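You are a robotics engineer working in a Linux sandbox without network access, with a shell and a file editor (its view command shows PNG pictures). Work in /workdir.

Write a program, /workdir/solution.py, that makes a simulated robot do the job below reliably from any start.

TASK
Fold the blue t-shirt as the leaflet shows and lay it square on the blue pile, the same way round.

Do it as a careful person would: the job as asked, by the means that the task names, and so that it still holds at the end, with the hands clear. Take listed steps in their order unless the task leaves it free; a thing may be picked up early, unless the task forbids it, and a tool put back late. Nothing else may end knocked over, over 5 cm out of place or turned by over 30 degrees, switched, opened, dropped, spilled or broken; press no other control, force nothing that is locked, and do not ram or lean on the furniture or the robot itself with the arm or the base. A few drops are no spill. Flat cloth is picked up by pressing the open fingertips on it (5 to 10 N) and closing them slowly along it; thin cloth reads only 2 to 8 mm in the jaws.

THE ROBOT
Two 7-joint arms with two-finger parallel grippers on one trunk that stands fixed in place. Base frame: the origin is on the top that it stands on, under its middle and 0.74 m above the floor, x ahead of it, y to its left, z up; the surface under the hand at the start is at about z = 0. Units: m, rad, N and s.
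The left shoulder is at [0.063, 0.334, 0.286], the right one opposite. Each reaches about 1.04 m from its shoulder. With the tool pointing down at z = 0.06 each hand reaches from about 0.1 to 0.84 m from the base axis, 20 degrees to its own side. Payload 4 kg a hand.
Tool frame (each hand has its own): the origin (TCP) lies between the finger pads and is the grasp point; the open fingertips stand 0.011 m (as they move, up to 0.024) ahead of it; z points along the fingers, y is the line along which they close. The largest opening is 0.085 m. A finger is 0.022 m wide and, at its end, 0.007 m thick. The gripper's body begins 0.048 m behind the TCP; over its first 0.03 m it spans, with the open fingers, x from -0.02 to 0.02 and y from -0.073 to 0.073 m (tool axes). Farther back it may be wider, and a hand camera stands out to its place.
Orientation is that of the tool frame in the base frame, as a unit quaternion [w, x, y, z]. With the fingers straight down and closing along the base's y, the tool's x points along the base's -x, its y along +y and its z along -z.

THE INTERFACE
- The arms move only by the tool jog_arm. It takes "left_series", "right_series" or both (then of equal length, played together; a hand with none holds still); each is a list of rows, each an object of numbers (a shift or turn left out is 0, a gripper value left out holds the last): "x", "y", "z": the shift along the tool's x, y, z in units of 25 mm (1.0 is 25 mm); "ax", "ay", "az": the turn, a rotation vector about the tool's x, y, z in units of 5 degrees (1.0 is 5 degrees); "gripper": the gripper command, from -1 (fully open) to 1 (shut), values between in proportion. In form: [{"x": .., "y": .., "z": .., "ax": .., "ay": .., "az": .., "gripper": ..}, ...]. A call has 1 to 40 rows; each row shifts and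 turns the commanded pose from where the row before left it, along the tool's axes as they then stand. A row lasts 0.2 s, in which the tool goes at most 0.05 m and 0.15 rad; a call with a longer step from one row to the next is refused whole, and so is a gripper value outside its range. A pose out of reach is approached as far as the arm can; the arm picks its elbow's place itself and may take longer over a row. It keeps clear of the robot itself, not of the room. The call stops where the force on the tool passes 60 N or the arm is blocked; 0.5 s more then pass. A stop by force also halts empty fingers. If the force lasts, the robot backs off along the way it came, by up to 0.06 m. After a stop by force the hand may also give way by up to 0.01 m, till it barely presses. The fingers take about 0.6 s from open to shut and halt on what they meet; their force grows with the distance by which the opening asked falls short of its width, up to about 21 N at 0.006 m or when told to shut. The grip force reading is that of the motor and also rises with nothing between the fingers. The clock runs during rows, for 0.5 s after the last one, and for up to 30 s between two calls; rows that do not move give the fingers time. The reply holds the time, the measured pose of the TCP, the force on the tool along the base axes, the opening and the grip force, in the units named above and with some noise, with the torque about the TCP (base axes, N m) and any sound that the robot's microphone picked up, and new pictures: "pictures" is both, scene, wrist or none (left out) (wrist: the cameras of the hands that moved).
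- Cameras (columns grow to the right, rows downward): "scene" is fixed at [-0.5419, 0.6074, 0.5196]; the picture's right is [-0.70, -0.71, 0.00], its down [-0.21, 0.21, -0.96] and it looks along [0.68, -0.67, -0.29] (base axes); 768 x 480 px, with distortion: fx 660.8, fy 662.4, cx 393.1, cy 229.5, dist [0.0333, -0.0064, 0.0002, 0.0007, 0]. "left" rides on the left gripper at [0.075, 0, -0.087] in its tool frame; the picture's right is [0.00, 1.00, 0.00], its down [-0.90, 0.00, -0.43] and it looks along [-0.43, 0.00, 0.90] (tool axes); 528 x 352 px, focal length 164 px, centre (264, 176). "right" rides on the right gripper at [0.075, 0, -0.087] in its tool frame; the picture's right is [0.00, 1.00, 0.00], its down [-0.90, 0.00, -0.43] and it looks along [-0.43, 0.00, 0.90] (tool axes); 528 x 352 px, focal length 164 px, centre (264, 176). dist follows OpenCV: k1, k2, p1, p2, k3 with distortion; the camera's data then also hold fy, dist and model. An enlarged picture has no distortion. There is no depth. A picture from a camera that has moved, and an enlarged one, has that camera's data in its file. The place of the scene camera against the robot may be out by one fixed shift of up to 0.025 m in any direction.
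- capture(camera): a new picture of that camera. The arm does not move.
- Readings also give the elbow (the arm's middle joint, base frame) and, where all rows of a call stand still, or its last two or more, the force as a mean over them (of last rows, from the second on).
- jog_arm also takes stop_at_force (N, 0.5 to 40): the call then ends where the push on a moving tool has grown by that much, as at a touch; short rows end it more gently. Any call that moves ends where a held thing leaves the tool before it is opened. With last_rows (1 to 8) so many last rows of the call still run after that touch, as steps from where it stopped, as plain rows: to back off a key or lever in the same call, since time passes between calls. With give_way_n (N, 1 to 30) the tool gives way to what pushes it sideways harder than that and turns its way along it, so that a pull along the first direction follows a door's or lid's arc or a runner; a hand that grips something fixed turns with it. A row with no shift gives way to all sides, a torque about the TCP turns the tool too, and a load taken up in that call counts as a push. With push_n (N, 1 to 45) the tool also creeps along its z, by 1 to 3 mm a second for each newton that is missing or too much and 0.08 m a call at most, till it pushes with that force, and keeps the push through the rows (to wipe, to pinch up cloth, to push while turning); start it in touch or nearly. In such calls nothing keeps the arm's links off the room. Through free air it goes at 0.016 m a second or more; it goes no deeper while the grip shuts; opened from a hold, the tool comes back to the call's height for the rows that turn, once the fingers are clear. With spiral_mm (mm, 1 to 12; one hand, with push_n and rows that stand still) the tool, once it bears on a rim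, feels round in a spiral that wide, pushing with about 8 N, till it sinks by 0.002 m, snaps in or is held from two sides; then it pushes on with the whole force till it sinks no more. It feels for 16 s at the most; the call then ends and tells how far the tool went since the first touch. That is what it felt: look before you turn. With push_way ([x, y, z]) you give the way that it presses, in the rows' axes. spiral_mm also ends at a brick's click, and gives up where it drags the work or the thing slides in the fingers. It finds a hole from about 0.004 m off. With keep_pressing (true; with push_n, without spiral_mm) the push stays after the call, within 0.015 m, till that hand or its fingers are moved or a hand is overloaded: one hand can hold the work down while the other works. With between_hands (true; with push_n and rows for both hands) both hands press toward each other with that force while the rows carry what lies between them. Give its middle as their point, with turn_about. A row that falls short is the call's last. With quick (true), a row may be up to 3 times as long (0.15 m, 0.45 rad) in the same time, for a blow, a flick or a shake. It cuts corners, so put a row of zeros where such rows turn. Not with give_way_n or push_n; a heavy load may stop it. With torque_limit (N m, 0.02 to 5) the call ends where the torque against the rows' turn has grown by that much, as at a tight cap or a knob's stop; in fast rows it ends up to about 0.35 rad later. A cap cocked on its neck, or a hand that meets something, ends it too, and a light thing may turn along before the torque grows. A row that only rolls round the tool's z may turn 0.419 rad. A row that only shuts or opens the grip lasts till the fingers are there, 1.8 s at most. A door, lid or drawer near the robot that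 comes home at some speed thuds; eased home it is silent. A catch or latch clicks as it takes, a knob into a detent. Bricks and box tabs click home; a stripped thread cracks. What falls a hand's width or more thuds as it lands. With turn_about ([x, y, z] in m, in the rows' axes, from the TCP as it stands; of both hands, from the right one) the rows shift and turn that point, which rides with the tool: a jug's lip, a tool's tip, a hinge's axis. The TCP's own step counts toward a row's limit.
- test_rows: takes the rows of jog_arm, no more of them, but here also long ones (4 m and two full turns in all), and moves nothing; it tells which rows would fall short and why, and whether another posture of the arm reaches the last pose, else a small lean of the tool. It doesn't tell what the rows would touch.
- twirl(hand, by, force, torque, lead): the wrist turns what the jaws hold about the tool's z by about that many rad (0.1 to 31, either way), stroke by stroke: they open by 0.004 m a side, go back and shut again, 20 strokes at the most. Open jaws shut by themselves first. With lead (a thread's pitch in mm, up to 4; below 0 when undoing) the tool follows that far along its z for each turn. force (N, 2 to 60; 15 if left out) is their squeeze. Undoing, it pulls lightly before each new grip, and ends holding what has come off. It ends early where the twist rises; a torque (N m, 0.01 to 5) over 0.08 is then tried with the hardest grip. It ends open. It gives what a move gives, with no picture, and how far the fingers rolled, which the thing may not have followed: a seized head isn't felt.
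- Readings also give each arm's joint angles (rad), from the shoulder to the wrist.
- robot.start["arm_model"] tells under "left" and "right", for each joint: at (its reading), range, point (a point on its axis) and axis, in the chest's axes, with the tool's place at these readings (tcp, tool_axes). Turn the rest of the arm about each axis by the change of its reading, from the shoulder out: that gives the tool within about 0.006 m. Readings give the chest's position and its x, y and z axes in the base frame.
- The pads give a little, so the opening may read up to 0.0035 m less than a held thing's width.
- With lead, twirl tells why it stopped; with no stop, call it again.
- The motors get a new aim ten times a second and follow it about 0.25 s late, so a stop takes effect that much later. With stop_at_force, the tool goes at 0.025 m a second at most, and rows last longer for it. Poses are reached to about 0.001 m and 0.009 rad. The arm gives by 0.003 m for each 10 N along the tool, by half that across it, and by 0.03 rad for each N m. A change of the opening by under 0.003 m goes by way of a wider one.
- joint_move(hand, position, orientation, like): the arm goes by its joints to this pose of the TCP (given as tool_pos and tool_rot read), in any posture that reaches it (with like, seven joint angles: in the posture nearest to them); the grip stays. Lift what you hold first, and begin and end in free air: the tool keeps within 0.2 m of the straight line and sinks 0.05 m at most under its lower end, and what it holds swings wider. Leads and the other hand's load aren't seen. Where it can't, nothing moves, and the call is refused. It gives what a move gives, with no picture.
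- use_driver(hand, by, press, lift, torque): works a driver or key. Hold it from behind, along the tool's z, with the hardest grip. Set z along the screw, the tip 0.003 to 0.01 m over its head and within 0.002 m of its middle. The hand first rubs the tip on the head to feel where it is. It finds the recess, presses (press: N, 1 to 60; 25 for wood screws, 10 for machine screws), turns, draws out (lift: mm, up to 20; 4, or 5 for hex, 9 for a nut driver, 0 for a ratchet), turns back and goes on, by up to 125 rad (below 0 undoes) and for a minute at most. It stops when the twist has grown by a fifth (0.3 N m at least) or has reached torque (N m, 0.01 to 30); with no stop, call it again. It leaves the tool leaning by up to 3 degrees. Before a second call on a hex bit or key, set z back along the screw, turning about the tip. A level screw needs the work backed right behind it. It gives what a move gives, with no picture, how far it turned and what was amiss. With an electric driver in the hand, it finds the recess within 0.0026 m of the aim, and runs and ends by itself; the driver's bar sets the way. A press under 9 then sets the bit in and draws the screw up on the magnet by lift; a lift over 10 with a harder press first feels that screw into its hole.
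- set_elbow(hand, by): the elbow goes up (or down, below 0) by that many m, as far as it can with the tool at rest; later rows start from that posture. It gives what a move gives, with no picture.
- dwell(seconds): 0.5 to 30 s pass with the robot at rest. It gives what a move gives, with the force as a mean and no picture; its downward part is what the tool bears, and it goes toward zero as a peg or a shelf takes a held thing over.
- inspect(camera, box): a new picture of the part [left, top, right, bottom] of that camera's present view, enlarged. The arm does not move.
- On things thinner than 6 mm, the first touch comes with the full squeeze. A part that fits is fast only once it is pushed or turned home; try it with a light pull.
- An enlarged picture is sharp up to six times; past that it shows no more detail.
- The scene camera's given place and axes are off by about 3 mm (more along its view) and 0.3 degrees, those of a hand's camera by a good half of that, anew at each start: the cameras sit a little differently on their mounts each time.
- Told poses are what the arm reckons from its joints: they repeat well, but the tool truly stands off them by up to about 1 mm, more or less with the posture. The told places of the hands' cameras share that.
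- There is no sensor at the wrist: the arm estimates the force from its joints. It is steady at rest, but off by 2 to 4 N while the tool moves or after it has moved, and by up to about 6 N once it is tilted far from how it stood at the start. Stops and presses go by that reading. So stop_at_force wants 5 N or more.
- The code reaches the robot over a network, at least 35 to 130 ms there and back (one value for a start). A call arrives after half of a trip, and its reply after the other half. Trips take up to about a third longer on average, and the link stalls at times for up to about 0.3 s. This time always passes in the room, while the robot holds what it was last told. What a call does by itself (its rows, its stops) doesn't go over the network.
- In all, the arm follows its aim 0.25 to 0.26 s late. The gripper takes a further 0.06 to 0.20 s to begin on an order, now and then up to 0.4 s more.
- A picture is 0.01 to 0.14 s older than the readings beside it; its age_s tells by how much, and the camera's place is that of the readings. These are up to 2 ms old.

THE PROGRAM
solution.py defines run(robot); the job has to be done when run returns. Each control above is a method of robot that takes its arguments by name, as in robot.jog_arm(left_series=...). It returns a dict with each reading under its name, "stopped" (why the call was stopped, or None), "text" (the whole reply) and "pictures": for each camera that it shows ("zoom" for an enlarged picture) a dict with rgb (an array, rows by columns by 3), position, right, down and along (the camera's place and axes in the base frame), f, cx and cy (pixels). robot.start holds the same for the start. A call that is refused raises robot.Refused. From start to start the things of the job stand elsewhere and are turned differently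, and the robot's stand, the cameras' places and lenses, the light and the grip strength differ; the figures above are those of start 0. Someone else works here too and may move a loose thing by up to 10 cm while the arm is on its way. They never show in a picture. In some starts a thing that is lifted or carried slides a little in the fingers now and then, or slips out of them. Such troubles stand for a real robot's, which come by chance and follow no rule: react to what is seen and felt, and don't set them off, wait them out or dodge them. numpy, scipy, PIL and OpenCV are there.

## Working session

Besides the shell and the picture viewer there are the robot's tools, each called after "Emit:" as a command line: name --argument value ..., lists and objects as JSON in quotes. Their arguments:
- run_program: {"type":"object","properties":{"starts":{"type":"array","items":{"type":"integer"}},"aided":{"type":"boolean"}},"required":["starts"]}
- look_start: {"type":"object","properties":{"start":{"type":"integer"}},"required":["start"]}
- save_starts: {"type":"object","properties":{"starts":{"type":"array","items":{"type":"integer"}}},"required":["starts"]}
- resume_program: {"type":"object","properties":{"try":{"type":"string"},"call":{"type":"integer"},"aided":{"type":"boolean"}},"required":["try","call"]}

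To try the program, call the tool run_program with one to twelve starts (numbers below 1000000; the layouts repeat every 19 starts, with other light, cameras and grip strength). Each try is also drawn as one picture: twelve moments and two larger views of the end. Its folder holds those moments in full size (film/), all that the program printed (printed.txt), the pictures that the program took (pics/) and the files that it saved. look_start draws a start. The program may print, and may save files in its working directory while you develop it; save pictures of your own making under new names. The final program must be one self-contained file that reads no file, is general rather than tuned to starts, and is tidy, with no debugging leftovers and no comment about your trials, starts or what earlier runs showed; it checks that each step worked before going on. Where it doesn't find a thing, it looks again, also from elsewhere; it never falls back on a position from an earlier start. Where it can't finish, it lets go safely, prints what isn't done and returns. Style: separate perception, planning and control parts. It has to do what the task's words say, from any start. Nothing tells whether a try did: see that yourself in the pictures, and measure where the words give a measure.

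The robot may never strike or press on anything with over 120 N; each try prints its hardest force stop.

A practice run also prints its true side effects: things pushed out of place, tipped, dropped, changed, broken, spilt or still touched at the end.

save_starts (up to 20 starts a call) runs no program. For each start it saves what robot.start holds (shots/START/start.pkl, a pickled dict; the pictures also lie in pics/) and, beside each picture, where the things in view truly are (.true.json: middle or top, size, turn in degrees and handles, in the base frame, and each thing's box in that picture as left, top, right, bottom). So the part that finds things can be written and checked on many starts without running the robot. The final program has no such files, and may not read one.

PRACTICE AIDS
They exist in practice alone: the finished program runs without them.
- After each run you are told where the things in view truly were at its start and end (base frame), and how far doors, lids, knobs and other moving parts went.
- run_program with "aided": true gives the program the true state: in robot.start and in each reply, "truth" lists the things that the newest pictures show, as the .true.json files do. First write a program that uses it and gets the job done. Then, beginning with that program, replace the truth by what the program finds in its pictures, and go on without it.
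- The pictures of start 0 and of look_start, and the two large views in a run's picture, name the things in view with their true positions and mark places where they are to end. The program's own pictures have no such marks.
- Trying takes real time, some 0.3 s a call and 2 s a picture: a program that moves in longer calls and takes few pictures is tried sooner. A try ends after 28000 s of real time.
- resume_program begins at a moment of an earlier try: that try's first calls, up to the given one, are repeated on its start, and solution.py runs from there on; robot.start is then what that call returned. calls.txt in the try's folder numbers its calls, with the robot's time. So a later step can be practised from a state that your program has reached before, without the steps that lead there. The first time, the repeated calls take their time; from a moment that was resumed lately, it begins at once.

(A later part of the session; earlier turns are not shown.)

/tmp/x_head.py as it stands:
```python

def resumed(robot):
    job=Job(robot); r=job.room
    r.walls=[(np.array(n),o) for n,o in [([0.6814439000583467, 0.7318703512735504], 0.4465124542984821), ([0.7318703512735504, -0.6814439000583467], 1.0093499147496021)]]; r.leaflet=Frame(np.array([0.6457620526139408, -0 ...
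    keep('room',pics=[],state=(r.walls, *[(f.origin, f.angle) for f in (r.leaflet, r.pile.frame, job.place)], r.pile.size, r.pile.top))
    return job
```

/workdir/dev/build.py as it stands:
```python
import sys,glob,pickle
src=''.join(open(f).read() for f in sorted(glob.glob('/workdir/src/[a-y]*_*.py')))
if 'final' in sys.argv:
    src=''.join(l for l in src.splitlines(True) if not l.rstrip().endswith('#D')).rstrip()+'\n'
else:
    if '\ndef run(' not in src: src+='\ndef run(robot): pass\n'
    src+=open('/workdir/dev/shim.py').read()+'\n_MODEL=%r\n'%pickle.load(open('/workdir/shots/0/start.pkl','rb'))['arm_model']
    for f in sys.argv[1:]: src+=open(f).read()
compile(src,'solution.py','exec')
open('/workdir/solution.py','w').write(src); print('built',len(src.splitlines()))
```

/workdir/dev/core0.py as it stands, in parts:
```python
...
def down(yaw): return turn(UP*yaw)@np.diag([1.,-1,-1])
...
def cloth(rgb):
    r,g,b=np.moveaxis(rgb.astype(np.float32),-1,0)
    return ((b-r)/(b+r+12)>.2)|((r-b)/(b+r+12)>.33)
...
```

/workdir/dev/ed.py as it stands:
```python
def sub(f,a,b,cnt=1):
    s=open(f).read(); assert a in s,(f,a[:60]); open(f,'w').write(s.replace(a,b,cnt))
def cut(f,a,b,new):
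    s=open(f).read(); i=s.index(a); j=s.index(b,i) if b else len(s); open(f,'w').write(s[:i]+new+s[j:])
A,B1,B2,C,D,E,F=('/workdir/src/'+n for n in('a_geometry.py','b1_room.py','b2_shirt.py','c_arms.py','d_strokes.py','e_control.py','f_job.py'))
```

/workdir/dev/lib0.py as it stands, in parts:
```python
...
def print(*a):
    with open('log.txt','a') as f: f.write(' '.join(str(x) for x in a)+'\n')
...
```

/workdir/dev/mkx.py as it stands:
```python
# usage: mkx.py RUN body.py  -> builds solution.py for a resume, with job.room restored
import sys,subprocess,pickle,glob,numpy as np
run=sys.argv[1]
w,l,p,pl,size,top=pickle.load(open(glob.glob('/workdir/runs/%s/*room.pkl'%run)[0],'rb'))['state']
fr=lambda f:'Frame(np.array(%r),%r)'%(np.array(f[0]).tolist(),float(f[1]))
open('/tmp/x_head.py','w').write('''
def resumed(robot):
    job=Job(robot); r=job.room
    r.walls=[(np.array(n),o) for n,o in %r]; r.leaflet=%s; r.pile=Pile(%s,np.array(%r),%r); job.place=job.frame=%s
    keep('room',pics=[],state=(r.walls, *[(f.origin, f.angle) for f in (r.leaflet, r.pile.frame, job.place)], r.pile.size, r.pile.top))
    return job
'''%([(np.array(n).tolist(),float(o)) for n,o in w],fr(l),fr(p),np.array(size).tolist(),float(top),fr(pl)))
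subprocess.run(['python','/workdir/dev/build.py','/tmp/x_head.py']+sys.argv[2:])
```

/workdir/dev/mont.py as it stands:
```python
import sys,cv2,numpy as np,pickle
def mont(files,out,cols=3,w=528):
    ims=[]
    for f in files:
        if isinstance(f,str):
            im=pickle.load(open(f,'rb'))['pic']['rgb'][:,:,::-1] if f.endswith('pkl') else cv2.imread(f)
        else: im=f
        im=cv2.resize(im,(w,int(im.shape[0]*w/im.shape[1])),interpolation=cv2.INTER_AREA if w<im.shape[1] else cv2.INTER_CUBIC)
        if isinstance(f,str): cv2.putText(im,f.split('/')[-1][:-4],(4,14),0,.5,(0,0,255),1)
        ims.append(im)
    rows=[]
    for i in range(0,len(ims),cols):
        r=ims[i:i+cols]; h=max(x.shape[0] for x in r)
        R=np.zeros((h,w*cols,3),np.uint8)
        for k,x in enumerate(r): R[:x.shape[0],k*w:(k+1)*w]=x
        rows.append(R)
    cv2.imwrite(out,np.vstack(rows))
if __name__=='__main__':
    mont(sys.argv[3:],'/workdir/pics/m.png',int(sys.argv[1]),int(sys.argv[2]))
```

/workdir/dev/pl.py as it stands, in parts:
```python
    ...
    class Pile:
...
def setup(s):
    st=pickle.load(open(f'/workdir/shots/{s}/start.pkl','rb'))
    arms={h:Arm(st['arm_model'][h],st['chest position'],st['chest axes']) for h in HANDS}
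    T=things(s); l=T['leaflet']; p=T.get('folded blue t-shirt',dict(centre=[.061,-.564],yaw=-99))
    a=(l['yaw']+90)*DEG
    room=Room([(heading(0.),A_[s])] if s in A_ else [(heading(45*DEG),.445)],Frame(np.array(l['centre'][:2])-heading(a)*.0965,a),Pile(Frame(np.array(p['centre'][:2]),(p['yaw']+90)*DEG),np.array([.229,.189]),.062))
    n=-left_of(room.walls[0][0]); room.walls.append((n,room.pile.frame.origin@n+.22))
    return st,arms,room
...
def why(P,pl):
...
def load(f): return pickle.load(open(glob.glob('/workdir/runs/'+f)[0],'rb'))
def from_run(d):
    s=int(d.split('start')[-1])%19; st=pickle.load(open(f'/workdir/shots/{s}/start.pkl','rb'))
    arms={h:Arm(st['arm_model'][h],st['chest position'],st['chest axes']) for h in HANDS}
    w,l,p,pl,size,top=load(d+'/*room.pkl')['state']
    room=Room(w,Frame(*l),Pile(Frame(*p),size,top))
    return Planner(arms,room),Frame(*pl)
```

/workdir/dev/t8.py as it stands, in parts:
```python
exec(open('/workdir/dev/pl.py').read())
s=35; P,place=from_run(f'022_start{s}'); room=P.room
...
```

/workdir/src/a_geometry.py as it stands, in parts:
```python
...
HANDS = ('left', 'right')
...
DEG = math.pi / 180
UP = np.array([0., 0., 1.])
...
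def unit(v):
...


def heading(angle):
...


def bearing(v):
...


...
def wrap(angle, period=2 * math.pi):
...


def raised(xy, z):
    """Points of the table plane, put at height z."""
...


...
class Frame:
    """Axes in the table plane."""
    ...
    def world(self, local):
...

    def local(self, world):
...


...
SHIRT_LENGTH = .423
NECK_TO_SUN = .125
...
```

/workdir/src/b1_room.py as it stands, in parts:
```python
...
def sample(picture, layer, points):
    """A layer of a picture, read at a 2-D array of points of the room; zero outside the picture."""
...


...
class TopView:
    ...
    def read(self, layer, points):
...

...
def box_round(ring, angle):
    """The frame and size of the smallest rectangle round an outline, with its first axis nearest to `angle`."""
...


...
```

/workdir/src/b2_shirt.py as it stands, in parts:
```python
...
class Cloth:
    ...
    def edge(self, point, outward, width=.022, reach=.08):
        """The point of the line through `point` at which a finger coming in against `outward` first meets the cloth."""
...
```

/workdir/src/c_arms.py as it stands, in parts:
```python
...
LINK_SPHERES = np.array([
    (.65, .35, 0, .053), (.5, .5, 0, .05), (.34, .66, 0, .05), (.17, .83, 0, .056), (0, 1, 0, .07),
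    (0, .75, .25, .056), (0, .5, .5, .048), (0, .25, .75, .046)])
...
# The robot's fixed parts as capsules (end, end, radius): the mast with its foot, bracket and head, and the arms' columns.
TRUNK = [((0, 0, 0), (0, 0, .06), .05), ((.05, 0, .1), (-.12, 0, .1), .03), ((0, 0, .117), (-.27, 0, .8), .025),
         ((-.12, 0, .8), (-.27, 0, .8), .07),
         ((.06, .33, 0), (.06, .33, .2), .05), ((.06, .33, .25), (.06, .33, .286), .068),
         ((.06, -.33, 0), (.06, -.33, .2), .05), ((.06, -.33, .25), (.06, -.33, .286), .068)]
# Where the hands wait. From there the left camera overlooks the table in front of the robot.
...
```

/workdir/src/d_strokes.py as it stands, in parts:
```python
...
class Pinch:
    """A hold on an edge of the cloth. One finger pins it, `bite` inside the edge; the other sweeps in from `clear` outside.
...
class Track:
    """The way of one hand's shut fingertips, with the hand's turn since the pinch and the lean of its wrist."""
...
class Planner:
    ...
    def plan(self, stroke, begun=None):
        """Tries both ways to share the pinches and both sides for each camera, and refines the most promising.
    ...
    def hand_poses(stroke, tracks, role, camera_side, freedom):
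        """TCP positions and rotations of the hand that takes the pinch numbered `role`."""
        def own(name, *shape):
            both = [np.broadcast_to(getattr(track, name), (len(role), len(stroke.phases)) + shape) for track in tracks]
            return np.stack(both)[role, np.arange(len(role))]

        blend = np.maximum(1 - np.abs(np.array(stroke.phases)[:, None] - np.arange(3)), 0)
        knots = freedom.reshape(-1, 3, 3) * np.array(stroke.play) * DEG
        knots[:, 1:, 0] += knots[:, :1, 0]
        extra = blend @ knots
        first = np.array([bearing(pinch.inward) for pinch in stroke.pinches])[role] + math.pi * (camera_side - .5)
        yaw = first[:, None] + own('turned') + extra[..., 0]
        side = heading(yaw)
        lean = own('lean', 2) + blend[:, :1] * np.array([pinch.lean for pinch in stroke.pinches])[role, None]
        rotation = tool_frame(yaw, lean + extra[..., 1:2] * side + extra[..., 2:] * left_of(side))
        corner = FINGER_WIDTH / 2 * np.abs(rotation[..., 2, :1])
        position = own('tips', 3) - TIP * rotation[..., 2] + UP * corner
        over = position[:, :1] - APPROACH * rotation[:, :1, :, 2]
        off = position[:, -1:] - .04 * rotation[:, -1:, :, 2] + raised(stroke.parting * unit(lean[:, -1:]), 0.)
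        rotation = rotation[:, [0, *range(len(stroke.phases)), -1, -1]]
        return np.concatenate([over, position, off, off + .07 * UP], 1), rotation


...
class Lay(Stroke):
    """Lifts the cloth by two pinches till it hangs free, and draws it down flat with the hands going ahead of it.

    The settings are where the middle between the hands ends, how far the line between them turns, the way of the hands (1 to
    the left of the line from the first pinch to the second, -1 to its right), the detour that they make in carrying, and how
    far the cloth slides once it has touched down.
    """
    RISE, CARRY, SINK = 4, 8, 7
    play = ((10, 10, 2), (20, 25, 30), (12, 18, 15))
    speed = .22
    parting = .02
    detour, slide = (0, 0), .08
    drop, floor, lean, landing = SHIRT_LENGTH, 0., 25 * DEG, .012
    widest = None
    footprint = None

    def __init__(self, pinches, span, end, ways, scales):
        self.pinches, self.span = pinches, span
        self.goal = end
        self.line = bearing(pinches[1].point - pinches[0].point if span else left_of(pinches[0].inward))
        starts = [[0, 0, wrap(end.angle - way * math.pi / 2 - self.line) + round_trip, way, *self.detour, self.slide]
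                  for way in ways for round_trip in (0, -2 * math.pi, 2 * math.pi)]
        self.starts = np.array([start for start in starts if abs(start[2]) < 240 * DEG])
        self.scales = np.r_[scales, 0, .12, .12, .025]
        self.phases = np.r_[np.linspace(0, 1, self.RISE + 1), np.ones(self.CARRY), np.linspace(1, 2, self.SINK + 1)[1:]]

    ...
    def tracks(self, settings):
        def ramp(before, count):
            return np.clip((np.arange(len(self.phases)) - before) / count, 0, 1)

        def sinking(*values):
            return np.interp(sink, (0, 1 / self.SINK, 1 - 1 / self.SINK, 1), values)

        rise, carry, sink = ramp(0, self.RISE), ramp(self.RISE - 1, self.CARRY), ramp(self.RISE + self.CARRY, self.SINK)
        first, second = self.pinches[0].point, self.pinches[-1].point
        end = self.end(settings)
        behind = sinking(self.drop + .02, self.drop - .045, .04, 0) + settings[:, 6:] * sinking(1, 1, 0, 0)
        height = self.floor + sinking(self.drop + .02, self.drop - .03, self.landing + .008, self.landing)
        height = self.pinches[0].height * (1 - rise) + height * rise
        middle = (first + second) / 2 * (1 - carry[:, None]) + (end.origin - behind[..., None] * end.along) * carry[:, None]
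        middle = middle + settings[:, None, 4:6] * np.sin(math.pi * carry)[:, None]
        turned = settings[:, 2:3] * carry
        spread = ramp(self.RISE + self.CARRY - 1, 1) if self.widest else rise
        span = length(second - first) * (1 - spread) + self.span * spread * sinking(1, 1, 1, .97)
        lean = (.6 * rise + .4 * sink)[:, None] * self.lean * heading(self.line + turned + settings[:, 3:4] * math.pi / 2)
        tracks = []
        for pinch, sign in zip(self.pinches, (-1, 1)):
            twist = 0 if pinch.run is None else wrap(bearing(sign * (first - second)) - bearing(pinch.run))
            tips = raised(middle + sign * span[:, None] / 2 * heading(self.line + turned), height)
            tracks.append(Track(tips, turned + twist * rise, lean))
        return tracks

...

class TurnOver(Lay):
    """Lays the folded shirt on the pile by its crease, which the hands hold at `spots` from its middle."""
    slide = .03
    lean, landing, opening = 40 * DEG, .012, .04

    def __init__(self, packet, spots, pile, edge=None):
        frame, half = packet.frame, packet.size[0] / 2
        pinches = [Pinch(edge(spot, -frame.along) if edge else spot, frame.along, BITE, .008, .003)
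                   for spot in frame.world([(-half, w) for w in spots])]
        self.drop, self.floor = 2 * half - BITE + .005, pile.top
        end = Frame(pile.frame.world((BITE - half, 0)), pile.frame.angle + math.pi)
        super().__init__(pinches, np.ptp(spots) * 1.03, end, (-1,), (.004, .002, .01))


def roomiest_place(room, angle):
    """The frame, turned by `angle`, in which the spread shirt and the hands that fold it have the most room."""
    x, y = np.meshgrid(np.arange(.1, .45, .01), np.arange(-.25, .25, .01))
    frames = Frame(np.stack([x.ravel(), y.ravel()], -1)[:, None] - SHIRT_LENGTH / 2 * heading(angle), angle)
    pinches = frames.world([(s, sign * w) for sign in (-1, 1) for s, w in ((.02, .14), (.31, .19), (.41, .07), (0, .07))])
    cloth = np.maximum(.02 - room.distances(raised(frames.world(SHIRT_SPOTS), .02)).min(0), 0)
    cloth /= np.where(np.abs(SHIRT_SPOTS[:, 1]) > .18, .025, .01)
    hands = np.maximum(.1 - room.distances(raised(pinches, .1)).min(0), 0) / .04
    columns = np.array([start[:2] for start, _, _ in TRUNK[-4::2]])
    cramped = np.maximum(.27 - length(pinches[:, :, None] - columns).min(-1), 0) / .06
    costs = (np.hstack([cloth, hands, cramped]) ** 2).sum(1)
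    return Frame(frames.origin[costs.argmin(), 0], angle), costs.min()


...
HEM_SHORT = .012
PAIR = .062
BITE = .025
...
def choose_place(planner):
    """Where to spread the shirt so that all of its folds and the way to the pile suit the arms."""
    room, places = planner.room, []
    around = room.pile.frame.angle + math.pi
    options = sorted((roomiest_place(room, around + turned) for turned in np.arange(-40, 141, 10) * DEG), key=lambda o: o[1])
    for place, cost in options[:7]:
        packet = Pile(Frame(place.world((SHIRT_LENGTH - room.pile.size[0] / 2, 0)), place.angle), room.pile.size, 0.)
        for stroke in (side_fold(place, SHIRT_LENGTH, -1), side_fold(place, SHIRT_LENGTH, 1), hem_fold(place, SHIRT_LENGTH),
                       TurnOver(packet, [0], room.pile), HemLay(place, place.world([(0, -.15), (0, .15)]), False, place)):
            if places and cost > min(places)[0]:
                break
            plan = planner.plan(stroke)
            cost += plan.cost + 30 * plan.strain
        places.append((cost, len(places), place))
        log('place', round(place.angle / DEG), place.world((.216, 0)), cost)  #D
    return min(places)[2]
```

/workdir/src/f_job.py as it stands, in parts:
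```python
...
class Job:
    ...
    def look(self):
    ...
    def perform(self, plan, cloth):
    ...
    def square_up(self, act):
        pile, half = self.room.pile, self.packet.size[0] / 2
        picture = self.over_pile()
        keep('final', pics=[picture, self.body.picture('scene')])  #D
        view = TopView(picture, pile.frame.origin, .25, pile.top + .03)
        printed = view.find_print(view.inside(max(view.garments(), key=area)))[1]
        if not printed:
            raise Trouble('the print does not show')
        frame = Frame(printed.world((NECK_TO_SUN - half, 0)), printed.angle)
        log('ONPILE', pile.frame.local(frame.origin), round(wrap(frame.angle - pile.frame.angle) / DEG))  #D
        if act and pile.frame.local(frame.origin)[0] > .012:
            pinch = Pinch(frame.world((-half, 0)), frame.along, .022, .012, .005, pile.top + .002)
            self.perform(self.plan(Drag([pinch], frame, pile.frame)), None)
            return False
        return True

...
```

View /workdir/pics/m.png

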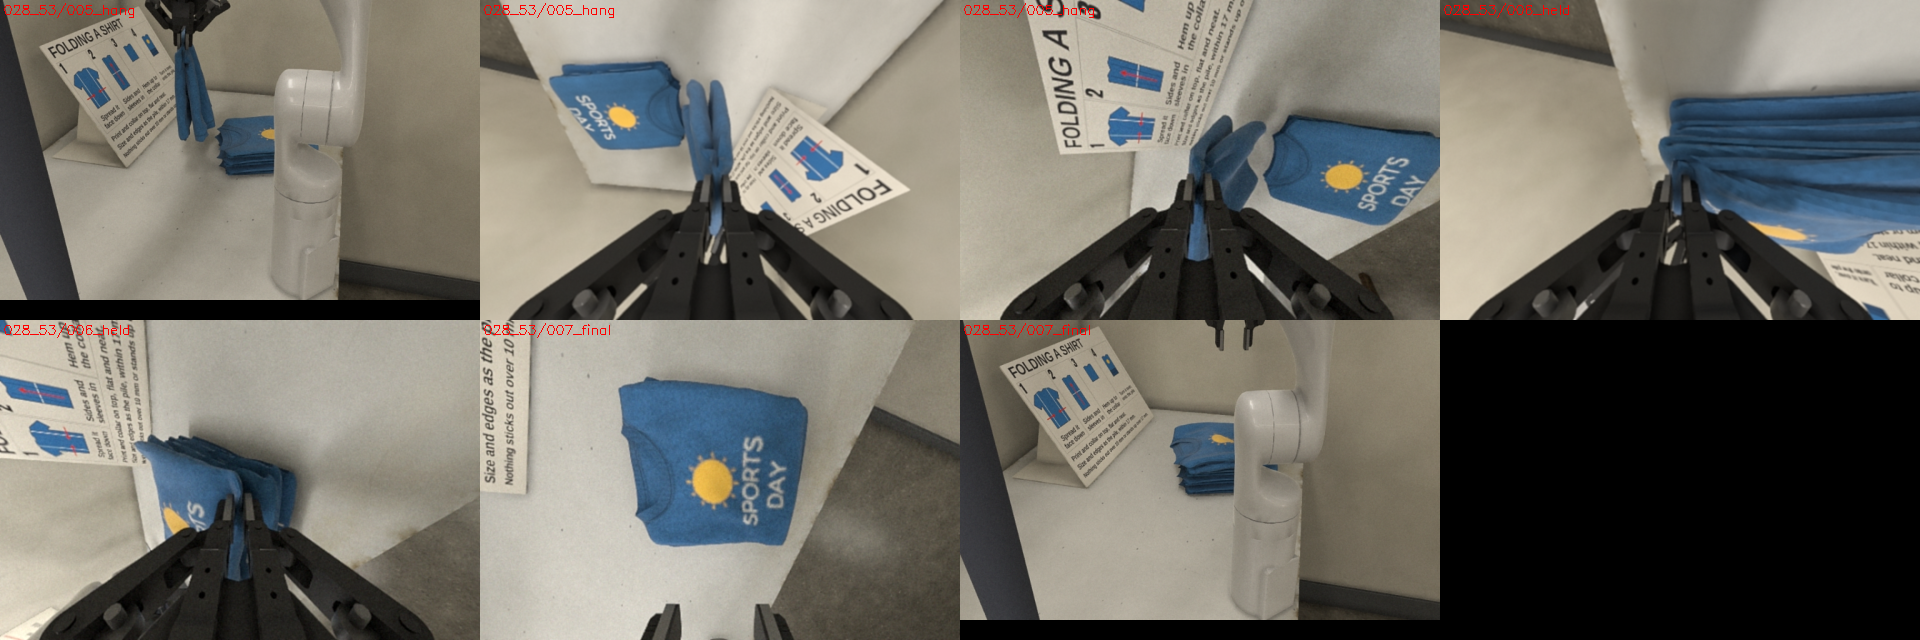

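```bash
cd /workdir
cat > dev/fin.py <<'E'
# top views of final pickles in the pile's true frame (collar up), with the true pile box (red) and +25 mm (green)
import sys
exec(open('/workdir/dev/pl.py').read())
ims=[]; px=int(sys.argv[1]); n=int(sys.argv[2])
for f in sys.argv[3:]:
    d=pickle.load(open(f,'rb')); pic=d['pic'] if 'pic' in d else d['pics'][0]
    st=pickle.load(open(glob.glob(f.rsplit('/',1)[0]+'/*room.pkl')[0],'rb'))['state']; mine=Frame(*st[2])
    t=d['truth'].get('folded blue t-shirt'); F=Frame(np.array(t['centre'][:2]),(t['yaw']+90)*DEG) if t else mine
    g=np.linspace(.17,-.17,px); P=F.world(np.stack(np.meshgrid(g,g,indexing='ij'),-1))
    im=np.ascontiguousarray(sample(pic,pic['rgb'],raised(P,.075)))
    to=lambda l:np.round((.17-np.array(l)[:,::-1])/.34*(px-1)).astype(np.int32)
    sq=np.array([(1,1),(1,-1),(-1,-1),(-1,1)])
    cv2.polylines(im,[to(sq*(.1145,.0945))],True,(255,0,0),1); cv2.polylines(im,[to(sq*(.1395,.1195))],True,(0,160,0),1)
    cv2.putText(im,f.replace('runs/','').replace('.pkl','').replace('start',''),(3,14),0,.45,(255,0,0),1); ims.append(im)
    if t: print(f,'my pile',F.local(mine.origin),round(wrap(mine.angle-F.angle)/DEG,1),st[4],round(st[5],3),'top',d['truth']['blue t-shirt']['top_z'])
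while len(ims)%n: ims.append(ims[0]*0)
cv2.imwrite('/workdir/pics/m.png',np.vstack([np.hstack(ims[i:i+n]) for i in range(0,len(ims),n)])[...,::-1])
E
python dev/fin.py 500 1 runs/028_start53/007_final.pkl; python -c "
import pickle;print(pickle.load(open('/workdir/runs/028_start53/007_final.pkl','rb'))['truth']['blue t-shirt'])"
python - <<'E'
exec(open('/workdir/dev/ed.py').read())
sub(C,"""TRUNK = [((0, 0, 0), (0, 0, .06), .05), ((.05, 0, .1), (-.12, 0, .1), .03), ((0, 0, .117), (-.27, 0, .8), .025),
         ((-.12, 0, .8), (-.27, 0, .8), .07),
         ((.06, .33, 0), (.06, .33, .2), .05), ((.06, .33, .25), (.06, .33, .286), .068),
         ((.06, -.33, 0), (.06, -.33, .2), .05), ((.06, -.33, .25), (.06, -.33, .286), .068)]""",
"""TRUNK = [((0, 0, 0), (0, 0, .06), .038), ((.045, 0, .1), (-.12, 0, .1), .022), ((-.005, 0, .13), (-.26, 0, .8), .033),
         ((-.12, 0, .8), (-.27, 0, .8), .07),
         ((.06, .33, 0), (.06, .33, .2), .05), ((.06, .33, .25), (.06, .33, .295), .072),
         ((.06, -.33, 0), (.06, -.33, .2), .05), ((.06, -.33, .25), (.06, -.33, .295), .072)]""")
cut(D,"class TurnOver(Lay):","def roomiest_place",'''class TurnOver(Lay):
    """Lays the folded shirt on the pile by its crease. Where an arm cannot get to the pile's far end, the hands stop short."""
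    slide = .03
    lean, landing, opening = 40 * DEG, .012, .04

    def __init__(self, packet, pile, edge=None, shorts=(0, .08, .15)):
        frame, half = packet.frame, packet.size[0] / 2
        pinches = [Pinch(edge(spot, -frame.along) if edge else spot, frame.along, BITE, .008, .003)
                   for spot in frame.world([(-half, -PAIR), (-half, PAIR)])]
        self.drop, self.floor = 2 * half - BITE + .005, pile.top
        end = Frame(pile.frame.world((BITE - half - .008, 0)), pile.frame.angle + math.pi)
        super().__init__(pinches, 2 * PAIR * 1.03, end, (-1,), (.03, .003, .02))
        self.starts = np.array([(-short, *start[1:]) for start in self.starts for short in shorts])

    def faults(self, settings, tracks, room):
        short = np.abs(settings[:, :1])
        return np.hstack([super().faults(settings, tracks, room), 5 * np.tanh(short / .02) + short / .04])


''')
sub(D,"TurnOver(packet, [0], room.pile)","TurnOver(packet, room.pile)")
sub(D,"PAIR = .062","PAIR = .06")
E
cat > dev/t10.py <<'E'
exec(open('/workdir/dev/pl.py').read())
for s in (53,54,43,39,45,49,66,46,41,38,51,56):
    P,place=from_run('025_start%d'%s); pile=P.room.pile
    packet=Pile(Frame(place.world((SHIRT_LENGTH-.11,0)),place.angle),np.array([.22,.19]),0.)
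    pl=P.plan(TurnOver(packet,pile))
    print(s,'cost %.1f strain %.2f'%(pl.cost,pl.strain),pl.mode,pl.settings,[[round(math.degrees(math.acos(-pl.poses[h][i][1][2, 2]))) for i in (1, len(pl.poses[h]) // 2, -2)] for h in pl.pinches],why(P,pl))
E
python dev/t10.py
```

```text
runs/028_start53/007_final.pkl my pile [0.001 0.003] 3.4 [0.214 0.176] 0.058 top 0.099
{'name': 'blue t-shirt', 'centre': [0.393, -0.494, 0.077], 'corners': [[0.426, -0.61, 0.083], [0.523, -0.434, 0.085], [0.359, -0.368, 0.075], [0.273, -0.539, 0.08]], 'top_z': 0.099, 'own_corners': [[0.384, -0.38, 0.067], [0.489, -0.437, 0.067], [0.447, -0.468, 0.07], [0.373, -0.48, 0.075]], 'lies_open': 0.28, 'neck': [0.444, -0.391, 0.061]}
53 cost 60.3 strain 0.32 [0 0 1] [-0.001 -0.    -0.004 -1.     0.025 -0.091  0.038] [[7, 24, 37], [6, 45, 40]] l:trunk14@4 l:far0.985@22 r:trunk16@0 arms20@1
54 cost 42.4 strain 0.25 [0 1 1] [-0.001 -0.    -0.876 -1.     0.005 -0.044  0.037] [[16, 29, 28], [13, 50, 39]] l:trunk15@0 l:far0.983@11 r:trunk17@0 arms18@1
43 cost 36.6 strain 0.29 [0 0 1] [-0.001  0.    -1.049 -1.     0.004 -0.024  0.032] [[7, 33, 25], [6, 47, 40]] l:trunk14@0 l:far0.983@22 r:trunk17@0 arms19@1
39 cost 30.2 strain 0.25 [0 0 1] [-0.001 -0.    -0.874 -1.     0.059 -0.036  0.029] [[6, 32, 17], [7, 40, 41]] l:trunk15@0 l:far0.982@22 r:trunk17@0 arms20@1
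45 cost 364.3 strain 1.46 [0 1 1] [ 0.034  0.009 -0.749 -1.    -0.023 -0.162  0.08 ] [[12, 35, 36], [19, 42, 62]] l:trunk-9@17 l:q4 0.08@1 l:far0.992@16 r:trunk13@5 r:q4 0.08@6 arms13@20
49 cost 331.1 strain 1.33 [0 1 1] [ 0.004  0.009 -1.774 -1.    -0.026  0.059  0.062] [[17, 45, 26], [11, 20, 67]] l:trunk-7@17 l:far0.991@18 r:trunk13@5 r:pile6@19 arms10@16
66 cost 41.0 strain 0.30 [0 0 1] [-0.001 -0.    -0.701 -1.     0.024 -0.055  0.031] [[4, 58, 36], [12, 37, 40]] l:trunk14@0 l:far0.983@22 r:trunk16@3 arms18@1
46 cost 80.4 strain 0.42 [0 0 1] [-0.003 -0.002 -1.213 -1.     0.07  -0.025  0.096] [[21, 27, 51], [26, 48, 41]] l:trunk12@4 l:far0.985@14 r:trunk18@0 r:leaf17@1 arms16@1
41 cost 172.0 strain 0.93 [0 1 1] [ 0.001  0.007 -1.259 -1.     0.015 -0.03   0.058] [[8, 46, 28], [21, 37, 53]] l:trunk1@16 l:q4 0.06@1 l:far0.988@17 r:trunk13@5 r:wall018@0 r:pile16@19 arms15@1
38 cost 706.1 strain 2.23 [0 0 1] [ 0.006  0.014 -1.124 -1.    -0.116 -0.063  0.084] [[9, 53, 37], [10, 30, 62]] l:trunk-25@19 l:far0.996@22 r:trunk13@20 r:pile18@19 r:q4 0.08@16 arms14@22
51 cost 48.9 strain 0.29 [0 0 1] [-0.001 -0.    -0.353 -1.     0.017 -0.057  0.034] [[7, 32, 38], [6, 44, 40]] l:trunk14@0 l:far0.983@22 r:trunk16@0 arms19@1
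56 cost 51.6 strain 0.29 [0 0 1] [-0.001 -0.001 -0.18  -1.     0.025 -0.109  0.037] [[9, 54, 51], [5, 39, 39]] l:trunk14@0 l:far0.983@20 r:trunk17@0 r:leaf20@1 arms20@1
```

View /workdir/pics/m.png

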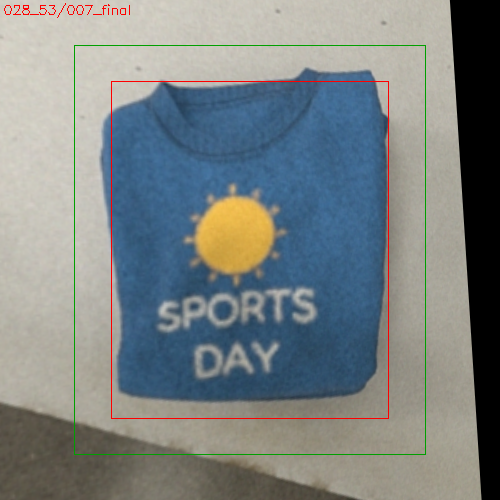

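```bash
cd /workdir && sed -i 's/(.65, .35, 0, .053), (.5, .5, 0, .05)/(.62, .38, 0, .053), (.5, .5, 0, .05)/' src/c_arms.py && cat > dev/t10.py <<'E'
exec(open('/workdir/dev/pl.py').read())
for s in (45,49,41,38):
  P,place=from_run('025_start%d'%s); pile=P.room.pile
  print(s,pile.frame,P.room.leaflet,P.room.walls,round(place.angle/DEG))
  for sh in (.06,.09,.12,.15,.18,.21):
    packet=Pile(Frame(place.world((SHIRT_LENGTH-.11,0)),place.angle),np.array([.22,.19]),0.)
    T=TurnOver(packet,pile,shorts=(sh,)); T.scales[0]=.002; T.scales[6]=.06
    pl=P.plan(T)
    print(s,'cost %.1f strain %.2f'%(pl.cost,pl.strain),pl.mode,pl.settings,[[round(math.degrees(math.acos(-pl.poses[h][i][1][2, 2]))) for i in (1, len(pl.poses[h]) // 2, -2)] for h in HANDS],why(P,pl))
E
python dev/t10.py
```

```text
45 Frame(origin=array([ 0.131, -0.539]), angle=np.float64(0.2782994517411693)) Frame(origin=array([ 0.371, -0.42 ]), angle=np.float64(-0.1141501321090746)) [(array([ 1.   , -0.001]), np.float64(0.6603830052292896)), (array([-0.001, -1.   ]), np.float64(0.8237388176917453))] 236
45 cost 93.3 strain 0.22 [1 1 1] [-0.059  0.    -0.693 -1.     0.107 -0.015 -0.037] [[14, 73, 48], [16, 43, 40]] l:trunk20@21 l:far0.983@20 r:pile16@20 r:q4 0.07@18 arms17@20
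45 cost 106.4 strain 0.41 [1 1 0] [-0.089 -0.002 -0.693 -1.     0.012  0.042 -0.014] [[7, 69, 44], [8, 39, 46]] l:far0.986@20 r:trunk19@15 r:pile12@20 r:q4 0.07@17 arms17@20
45 cost 135.1 strain 0.50 [1 1 0] [-0.119 -0.    -0.671 -1.     0.035 -0.047 -0.031] [[6, 79, 54], [8, 42, 61]] l:pile19@20 l:far0.984@20 r:trunk18@16 r:pile10@20 r:q4 0.07@16 arms16@20
45 cost 204.0 strain 0.62 [1 0 1] [-0.148 -0.002 -0.63  -1.     0.113  0.063 -0.192] [[22, 75, 45], [23, 46, 49]] r:pile8@20 r:q4 0.06@19 arms13@20
45 cost 263.4 strain 0.72 [1 0 0] [-0.179 -0.001 -0.656 -1.     0.081 -0.035 -0.165] [[14, 74, 40], [15, 56, 52]] r:trunk19@17 r:wall118@9 r:pile6@20 r:q4 0.06@19 arms7@20
45 cost 251.4 strain 0.77 [1 0 0] [-0.208 -0.003 -0.643 -1.     0.089 -0.007 -0.199] [[14, 70, 45], [16, 63, 53]] r:pile5@20 r:q4 0.06@19 arms8@20
49 Frame(origin=array([ 0.085, -0.548]), angle=np.float64(-0.3028846397260743)) Frame(origin=array([ 0.292, -0.6  ]), angle=np.float64(0.026080158415197285)) [(array([ 1., -0.]), np.float64(0.588926975093037)), (array([-0., -1.]), np.float64(0.8682678029901569))] 263
49 cost 1264.0 strain 3.77 [0 1 1] [-0.059  0.002 -1.739 -1.    -0.049 -0.083  0.066] [[14, 54, 45], [13, 31, 36]] l:trunk-55@18 l:pile11@20 l:far0.987@12 r:wall116@21 arms-30@18
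49 cost 802.4 strain 2.06 [0 0 1] [-0.089  0.019 -1.722 -1.    -0.007  0.05   0.043] [[5, 53, 33], [4, 21, 51]] l:trunk-21@18 l:far0.991@22 r:pile8@20 r:q4 0.07@17 arms12@22
49 cost 995.0 strain 3.06 [0 1 1] [-0.118  0.006 -1.752 -1.    -0.07  -0.042  0.058] [[18, 58, 48], [12, 98, 9]] l:trunk-41@19 l:pile14@20 l:far0.986@12 r:leaf16@4 r:pile13@5 r:q4 0.06@19 arms-17@18
49 cost 119.1 strain 0.35 [0 1 0] [-0.15   0.001 -1.747 -1.    -0.022 -0.052 -0.038] [[18, 48, 26], [8, 27, 33]] l:trunk14@22 l:far0.984@19 arms13@1
49 cost 128.0 strain 0.36 [0 1 0] [-0.179 -0.    -1.746 -1.    -0.022 -0.048 -0.064] [[24, 48, 26], [8, 17, 41]] l:trunk19@21 l:far0.983@19 arms13@1
49 cost 1770.9 strain 4.24 [0 1 1] [-0.206 -0.002 -1.7   -1.     0.152 -0.24  -0.002] [[16, 68, 47], [13, 40, 17]] l:trunk-65@20 l:leaf6@14 l:pile11@20 l:far0.996@20 r:wall017@8 r:leaf14@10 r:q4 0.07@20 arms-5@19
41 Frame(origin=array([ 0.058, -0.562]), angle=np.float64(-0.14189668498883878)) Frame(origin=array([ 0.353, -0.406]), angle=np.float64(-0.10394134033542984)) [(array([1.  , 0.01]), np.float64(0.5865680395671816)), (array([ 0.01, -1.  ]), np.float64(0.8742449710912032))] 242
41 cost 814.4 strain 2.20 [0 1 1] [-0.059  0.001 -1.226 -1.     0.036 -0.116  0.067] [[7, 50, 48], [20, 116, 49]] l:trunk-23@16 l:pile20@20 l:q4 0.07@1 l:far0.984@12 r:pile15@19 r:q4 0.07@5 arms-24@16
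41 cost 954.9 strain 3.14 [0 1 1] [-0.088 -0.003 -1.21  -1.     0.049 -0.093  0.076] [[6, 43, 36], [21, 87, 51]] l:trunk-43@18 l:q4 0.04@2 l:far0.998@22 r:wall018@0 r:wall119@21 r:pile14@20 r:q4 0.07@5 arms-7@18
41 cost 1759.5 strain 3.57 [0 0 0] [-0.119  0.004 -1.232 -1.    -0.068 -0.047  0.119] [[6, 53, 43], [19, 41, 10]] l:trunk-51@18 l:q4 0.06@2 l:far0.988@22 r:q4 0.07@7 arms-33@17
41 cost 1281.0 strain 2.48 [0 0 1] [-0.147  0.006 -1.221 -1.     0.037 -0.09   0.001] [[4, 54, 43], [6, 52, 49]] l:trunk-30@18 l:far0.980@18 r:pile11@20 r:q1 -0.05@21 r:q4 0.07@19 arms-5@21
41 cost 1651.5 strain 2.58 [0 0 0] [-0.177  0.007 -1.216 -1.     0.101  0.068 -0.082] [[9, 57, 68], [14, 31, 17]] l:trunk-32@16 l:pile13@20 l:q4 0.05@1 l:far0.989@12 r:q4 0.07@20 r:q6 0.07@22 arms-16@17
41 cost 1777.0 strain 4.13 [0 1 1] [-0.206 -0.001 -1.197 -1.     0.004 -0.033 -0.011] [[4, 47, 48], [19, 42, 15]] l:trunk-63@19 l:pile13@20 l:q4 -0.01@3 l:far0.991@12 arms-20@18
38 Frame(origin=array([ 0.136, -0.567]), angle=np.float64(0.463647657219739)) Frame(origin=array([ 0.387, -0.475]), angle=np.float64(0.05189330451976037)) [(array([ 1., -0.]), np.float64(0.5846065904895595)), (array([-0., -1.]), np.float64(0.8748920082047738))] 267
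38 cost 859.9 strain 2.47 [0 1 0] [-0.058  0.002 -1.049 -1.    -0.003 -0.027  0.08 ] [[28, 36, 47], [6, 76, 43]] l:trunk-29@18 l:far0.991@15 r:wall112@16 r:pile16@20 arms-10@18
38 cost 704.3 strain 2.23 [0 0 1] [-0.089  0.007 -1.064 -1.    -0.072 -0.063  0.135] [[6, 27, 24], [7, 16, 44]] l:trunk-25@20 l:far1.002@22 r:pile16@20 arms20@1
38 cost 106.7 strain 0.18 [1 1 1] [-0.119 -0.002 -1.045 -1.     0.017 -0.112 -0.005] [[11, 66, 44], [19, 56, 42]] l:trunk19@21 l:far0.983@20 r:pile16@20 r:q4 0.08@5 arms18@3
38 cost 116.2 strain 0.30 [1 1 1] [-0.149 -0.    -1.039 -1.    -0.002 -0.054 -0.017] [[13, 52, 41], [21, 56, 44]] l:far0.984@12 r:pile14@20 r:q4 0.08@18 arms18@3
38 cost 135.8 strain 0.31 [1 1 1] [-0.179 -0.    -1.038 -1.    -0.007 -0.029 -0.039] [[14, 54, 41], [25, 48, 43]] l:wall020@0 l:far0.983@20 r:pile14@20 r:q4 0.07@17 arms16@3
38 cost 142.2 strain 0.33 [1 1 0] [-0.209 -0.    -1.037 -1.    -0.021 -0.042 -0.049] [[9, 48, 40], [8, 63, 43]] l:far0.983@20 r:pile13@20 r:q4 0.07@19 arms18@20
```

```bash
cd /workdir && python - <<'E'
exec(open('/workdir/dev/ed.py').read())
sub(D,"way, *self.detour, self.slide]","way, 0, 0, self.slide, self.lean, self.lean]")
sub(D,"    detour, slide = (0, 0), .08\n    drop, floor, lean, landing = SHIRT_LENGTH, 0., 25 * DEG, .012","    drop, floor, slide, lean, landing = SHIRT_LENGTH, 0., .08, 25 * DEG, .012")
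sub(D,"np.r_[scales, 0, .12, .12, .025]","np.r_[scales, 0, .12, .12, .025, .2, .2]")
sub(D,"settings[:, 6:] * sinking","settings[:, 6:7] * sinking")
cut(D,"        lean = (.6 * rise + .4 * sink)","    def faults(self, settings, tracks, room):\n        \"\"\"The cloth has to hang",'''        ahead = heading(self.line + turned + settings[:, 3:4] * math.pi / 2)
        tracks = []
        for pinch, sign, lean in zip(self.pinches, (-1, 1), settings.T[7:, :, None]):
            twist = 0 if pinch.run is None else wrap(bearing(sign * (first - second)) - bearing(pinch.run))
            tips = raised(middle + sign * span[:, None] / 2 * heading(self.line + turned), height - .022 * np.minimum(lean, 0) * sink)
            tracks.append(Track(tips, turned + twist * rise, (15 * DEG * (rise - sink) + lean * sink)[..., None] * ahead))
        return tracks

''')
sub(D,"the detour that they make in carrying, and how\n    far the cloth slides once it has touched down.","the detour that they make in carrying, how far\n    the cloth slides once it has touched down, and how far each wrist leans ahead at the end.")
sub(D,"raised(stroke.parting * unit(lean[:, -1:]), 0.)","raised(stroke.parting * unit(np.diff(own('tips', 3)[:, -2:, :2], axis=1)), 0.)")
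cut(D,"class TurnOver(Lay):","def roomiest_place",'''class TurnOver(Lay):
    """Lays the folded shirt on the pile by its crease. A wrist that cannot get ahead of its fingers there trails behind."""
    slide, lean, opening = .03, 35 * DEG, .04

    def __init__(self, packet, pile, edge=None):
        frame, half = packet.frame, packet.size[0] / 2
        pinches = [Pinch(edge(spot, -frame.along) if edge else spot, frame.along, BITE, .008, .003)
                   for spot in frame.world([(-half, -PAIR), (-half, PAIR)])]
        self.drop, self.floor = 2 * half - BITE + .005, pile.top
        end = Frame(pile.frame.world((BITE - half - .008, 0)), pile.frame.angle + math.pi)
        super().__init__(pinches, 2 * PAIR * 1.03, end, (-1,), (.003, .002, .015))
        self.starts = np.array([(*start[:7], *leans) for start in self.starts
                                for leans in self.lean * np.array([(1, 1), (-1.3, 1), (1, -1.3)])])

    def faults(self, settings, tracks, room):
        return np.hstack([super().faults(settings, tracks, room), 8 * np.minimum(settings[:, 7:], 0)])


''')
E
cat > dev/t10.py <<'E'
exec(open('/workdir/dev/pl.py').read())
for s in (45,49,41,38,53,54,43,39,66,46,51,56):
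    P,place=from_run('025_start%d'%s); pile=P.room.pile
    packet=Pile(Frame(place.world((SHIRT_LENGTH-.11,0)),place.angle),np.array([.22,.19]),0.)
    t=time.time(); pl=P.plan(TurnOver(packet,pile))
    print(s,'%.1fs cost %.1f strain %.2f'%(time.time()-t,pl.cost,pl.strain),pl.mode,pl.settings,[[round(math.degrees(math.acos(-pl.poses[h][i][1][2, 2]))) for i in (1, len(pl.poses[h]) // 2, -2)] for h in HANDS],why(P,pl))
E
python dev/t10.py
```

```text
45 2.4s cost 35.1 strain 0.39 [0 1 1] [-0.001  0.    -0.699 -1.     0.005 -0.002  0.033 -0.324  0.611] [[12, 24, 58], [17, 14, 35]] l:trunk12@22 l:pile18@20 l:q4 0.08@2 l:far0.985@20 arms19@1
49 2.0s cost 229.2 strain 1.94 [0 1 1] [-0.002  0.002 -1.746 -1.     0.002 -0.015  0.029 -0.385  0.612] [[14, 40, 52], [14, 20, 35]] l:trunk-19@22 l:pile21@20 l:far0.991@20 arms15@1
41 2.5s cost 141.5 strain 1.47 [0 1 1] [-0.002  0.001 -1.223 -1.     0.021 -0.025  0.037 -0.337  0.6  ] [[7, 38, 64], [21, 16, 33]] l:trunk-9@22 l:pile16@20 l:q4 0.07@1 l:far0.994@20 r:wall019@0 arms16@1
38 2.3s cost 22.9 strain 0.10 [0 1 1] [-0.     0.    -1.048 -1.     0.003 -0.002  0.034 -0.317  0.61 ] [[16, 25, 49], [14, 17, 35]] l:trunk19@22 l:pile18@20 l:far0.983@20 arms19@1
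53 2.5s cost 13.5 strain 0.03 [0 0 1] [-0.    -0.    -0.001 -1.     0.003  0.001  0.037  0.249  0.617] [[7, 19, 38], [7, 15, 36]] l:trunk20@21 l:far0.982@22 arms19@1
54 2.5s cost 10.8 strain 0.03 [0 0 1] [-0.     0.    -0.873 -1.     0.    -0.001  0.032  0.265  0.611] [[7, 20, 28], [6, 17, 36]] l:trunk20@22 l:far0.983@22 arms19@1
43 2.6s cost 7.7 strain 0.03 [0 0 1] [-0.    -0.    -1.048 -1.    -0.003 -0.013  0.031  0.371  0.598] [[7, 26, 25], [6, 15, 33]] l:trunk20@21 l:far0.982@22 arms19@1
39 2.6s cost 4.8 strain 0.04 [0 0 1] [-0.    -0.    -0.873 -1.     0.     0.     0.029  0.42   0.611] [[6, 30, 17], [7, 15, 35]] l:trunk19@1 l:far0.982@22 arms19@1
66 2.3s cost 11.5 strain 0.13 [0 0 1] [-0.    -0.    -0.699 -1.    -0.003 -0.004  0.03   0.419  0.618] [[5, 45, 37], [12, 13, 36]] l:trunk17@1 l:far0.983@22 arms18@1
46 2.5s cost 54.5 strain 0.41 [0 0 1] [-0.001 -0.001 -1.215 -1.     0.035  0.014  0.078 -0.265  0.611] [[19, 35, 52], [23, 23, 35]] l:trunk12@4 l:pile17@20 l:far0.985@15 arms18@1
51 2.6s cost 11.4 strain 0.02 [0 0 1] [-0.    -0.    -0.35  -1.     0.001  0.001  0.031  0.331  0.618] [[7, 29, 37], [7, 15, 36]] l:far0.982@22 arms20@1
56 2.6s cost 18.1 strain 0.06 [0 0 1] [-0.    -0.    -0.175 -1.     0.     0.001  0.033  0.298  0.613] [[8, 43, 51], [5, 15, 35]] l:trunk20@21 l:far0.983@20 r:leaf19@1 arms19@1
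```

```bash
cd /workdir && python - <<'E'
exec(open('/workdir/dev/ed.py').read())
sub(D,"off, off + .07 * UP], 1)","off, off - .06 * rotation[:, -1:, :, 2] + .01 * UP], 1)")
E
python dev/t10.py
```

```text
45 2.8s cost 28.4 strain 0.30 [0 1 1] [-0.     0.    -0.699 -1.     0.007 -0.003  0.033 -0.346  0.611] [[11, 24, 52], [18, 15, 35]] l:trunk14@22 l:pile17@20 l:q4 0.08@1 l:far0.985@20 arms18@1
49 2.8s cost 86.9 strain 0.66 [0 1 1] [-0.01   0.001 -1.756 -1.     0.008  0.017  0.029 -0.597  0.611] [[14, 43, 66], [14, 17, 35]] l:trunk12@20 l:pile7@20 l:far0.989@20 arms19@1
41 2.5s cost 160.3 strain 1.15 [0 1 0] [-0.002  0.002 -1.22  -1.     0.07   0.02   0.03  -0.325  0.62 ] [[6, 37, 69], [14, 7, 41]] l:trunk-3@22 l:pile8@20 l:q4 0.08@1 l:far0.995@20 arms8@1
38 2.3s cost 26.9 strain 0.24 [0 1 1] [-0.     0.    -1.047 -1.     0.005 -0.004  0.033 -0.338  0.611] [[16, 24, 55], [14, 17, 35]] l:trunk17@22 l:pile15@20 l:far0.983@20 arms19@2
53 1.9s cost 13.0 strain 0.04 [0 0 1] [-0.    -0.    -0.001 -1.     0.003  0.001  0.033  0.263  0.619] [[7, 18, 37], [6, 15, 36]] l:trunk20@21 l:far0.982@20 arms19@1
54 1.7s cost 11.1 strain 0.02 [0 0 1] [-0.    -0.    -0.874 -1.     0.    -0.     0.033  0.263  0.652] [[7, 17, 26], [7, 17, 41]] l:trunk20@22 l:far0.982@21 arms20@1
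43 1.8s cost 7.3 strain 0.04 [0 0 1] [-0.    -0.    -1.048 -1.    -0.008 -0.007  0.027  0.338  0.611] [[7, 26, 21], [7, 21, 35]] l:trunk20@22 l:far0.982@21 arms19@1
39 1.8s cost 5.1 strain 0.03 [0 0 1] [-0.    -0.    -0.873 -1.    -0.001 -0.012  0.03   0.41   0.573] [[6, 31, 15], [7, 10, 30]] l:trunk19@1 l:far0.982@22 arms19@1
66 1.8s cost 13.0 strain 0.07 [0 1 1] [-0.    -0.    -0.699 -1.    -0.007 -0.001  0.03   0.431  0.614] [[15, 43, 36], [14, 22, 35]] l:trunk19@1 l:far0.982@20 arms19@1
46 1.8s cost 49.4 strain 0.33 [0 0 1] [-0.001 -0.001 -1.215 -1.     0.043  0.022  0.07  -0.27   0.611] [[13, 42, 52], [19, 21, 35]] l:trunk13@4 l:pile17@20 l:far0.984@15 arms18@1
51 1.7s cost 10.7 strain 0.04 [0 0 1] [-0.    -0.    -0.35  -1.     0.001  0.001  0.032  0.348  0.614] [[7, 23, 36], [7, 15, 36]] l:far0.983@20 arms19@1
56 1.8s cost 18.3 strain 0.08 [0 0 1] [-0.    -0.    -0.176 -1.     0.     0.001  0.031  0.299  0.612] [[8, 43, 51], [5, 15, 35]] l:trunk20@22 l:far0.983@20 r:leaf18@1 arms19@1
```

```bash
cd /workdir && python - <<'E'
exec(open('/workdir/dev/ed.py').read())
cut(D,"        super().__init__(pinches, 2 * PAIR * 1.03","def roomiest_place",'''        super().__init__(pinches, 2 * PAIR * 1.03, end, (-1,), (.02, .003, .015))
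        ways = [(0, 1, 1)] + [(short, *leans) for short in (0, -.04) for leans in ((-1, 1), (1, -1))]
        self.starts = np.array([(short, *start[1:7], *self.lean * np.array(leans)) for start in self.starts for short, *leans in ways])

    def faults(self, settings, tracks, room):
        return np.hstack([super().faults(settings, tracks, room), 5 * np.tanh(settings[:, :1] / .015), 6 * np.minimum(settings[:, 7:], 0)])


''')
E
python dev/t10.py
```

```text
45 2.2s cost 20.8 strain 0.26 [0 1 1] [-0.001 -0.    -0.698 -1.     0.018 -0.008  0.032 -0.414  0.612] [[11, 24, 55], [18, 16, 35]] l:trunk17@22 l:pile15@20 l:q4 0.08@1 l:far0.983@20 arms18@1
49 2.2s cost 67.7 strain 0.57 [0 1 1] [-0.018  0.001 -1.747 -1.    -0.01  -0.023  0.028 -0.57   0.611] [[15, 42, 64], [14, 18, 35]] l:trunk13@22 l:pile9@20 l:far0.987@20 arms19@1
41 2.1s cost 163.0 strain 0.96 [0 1 0] [-0.011  0.01  -1.218 -1.     0.075 -0.021  0.03  -0.503  0.597] [[6, 43, 68], [14, 19, 35]] l:trunk1@22 l:pile7@20 l:q4 0.07@1 l:far0.994@20 arms6@1
38 2.1s cost 19.7 strain 0.21 [0 1 1] [-0.001  0.    -1.048 -1.     0.004 -0.003  0.033 -0.397  0.611] [[16, 24, 55], [14, 17, 35]] l:trunk18@22 l:pile16@20 l:far0.983@20 arms19@2
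53 2.1s cost 9.0 strain 0.03 [0 0 1] [-0.    -0.     0.    -1.     0.     0.     0.033 -0.305  0.611] [[7, 17, 36], [7, 15, 35]] l:far0.982@20 arms19@1
54 2.1s cost 7.7 strain 0.03 [0 0 1] [-0.    -0.    -0.873 -1.    -0.     0.     0.032 -0.281  0.611] [[7, 16, 27], [7, 15, 35]] l:far0.982@14 arms19@1
43 2.1s cost 7.3 strain 0.04 [0 0 1] [-0.    -0.    -1.048 -1.    -0.006 -0.009  0.03   0.358  0.603] [[7, 26, 21], [7, 18, 34]] l:trunk20@22 l:far0.982@21 arms19@1
39 2.1s cost 5.4 strain 0.05 [0 0 1] [-0.    -0.    -0.873 -1.     0.     0.002  0.029  0.413  0.549] [[6, 33, 15], [7, 15, 27]] l:trunk19@1 l:far0.982@22 r:q4 0.08@20 arms19@1
66 2.1s cost 12.8 strain 0.06 [0 1 1] [-0.    -0.    -0.699 -1.     0.003  0.004  0.031  0.429  0.624] [[15, 40, 36], [15, 15, 37]] l:trunk19@1 l:far0.982@20 arms19@1
46 2.1s cost 51.4 strain 0.37 [0 0 1] [-0.001 -0.002 -1.214 -1.     0.054  0.024  0.087 -0.325  0.611] [[21, 35, 54], [25, 24, 35]] l:trunk13@4 l:pile16@20 l:far0.980@15 r:leaf18@1 arms19@1
51 2.2s cost 9.6 strain 0.09 [0 0 1] [-0.    -0.    -0.349 -1.     0.004 -0.006  0.031 -0.292  0.611] [[6, 34, 33], [7, 16, 35]] l:far0.982@14 arms18@1
56 2.2s cost 15.6 strain 0.07 [0 0 1] [-0.    -0.    -0.174 -1.    -0.     0.     0.033 -0.293  0.611] [[8, 43, 50], [5, 15, 35]] l:far0.983@20 r:leaf19@1 arms19@1
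```

```bash
cd /workdir && python - <<'E'
exec(open('/workdir/dev/ed.py').read())
sub(F,"frame = Frame(printed.world((NECK_TO_SUN - half, 0)), printed.angle)","frame = Frame(printed.world((NECK_TO_SUN - .008 - half, 0)), printed.angle)")
sub(F,"pinch = Pinch(frame.world((-half, 0)), frame.along, .022, .012, .005, pile.top + .002)","pinch = Pinch(frame.world((-half, 0)), frame.along, .022, .012, .003, pile.top + .005)")
E
cat > dev/x_t1.py <<'E'
def experiment(robot):
    job=resumed(robot); body=job.body
    job.cloth=job.look()
    job.packet=Pile(*box_round(job.cloth.outline,job.frame.angle),0.)
    T=TurnOver(job.packet,job.room.pile,job.cloth.edge)
    T.starts=T.starts[:1]; T.starts[0,0]=-.04; T.starts[0,7]=-50*DEG; T.scales[0]=.001; T.scales[7]=.01
    job.perform(job.plan(T),job.cloth)
    job.square_up(True)
    job.square_up(False)
E
python dev/mkx.py 025_start53 dev/x_t1.py
```

```text
built 1572
```

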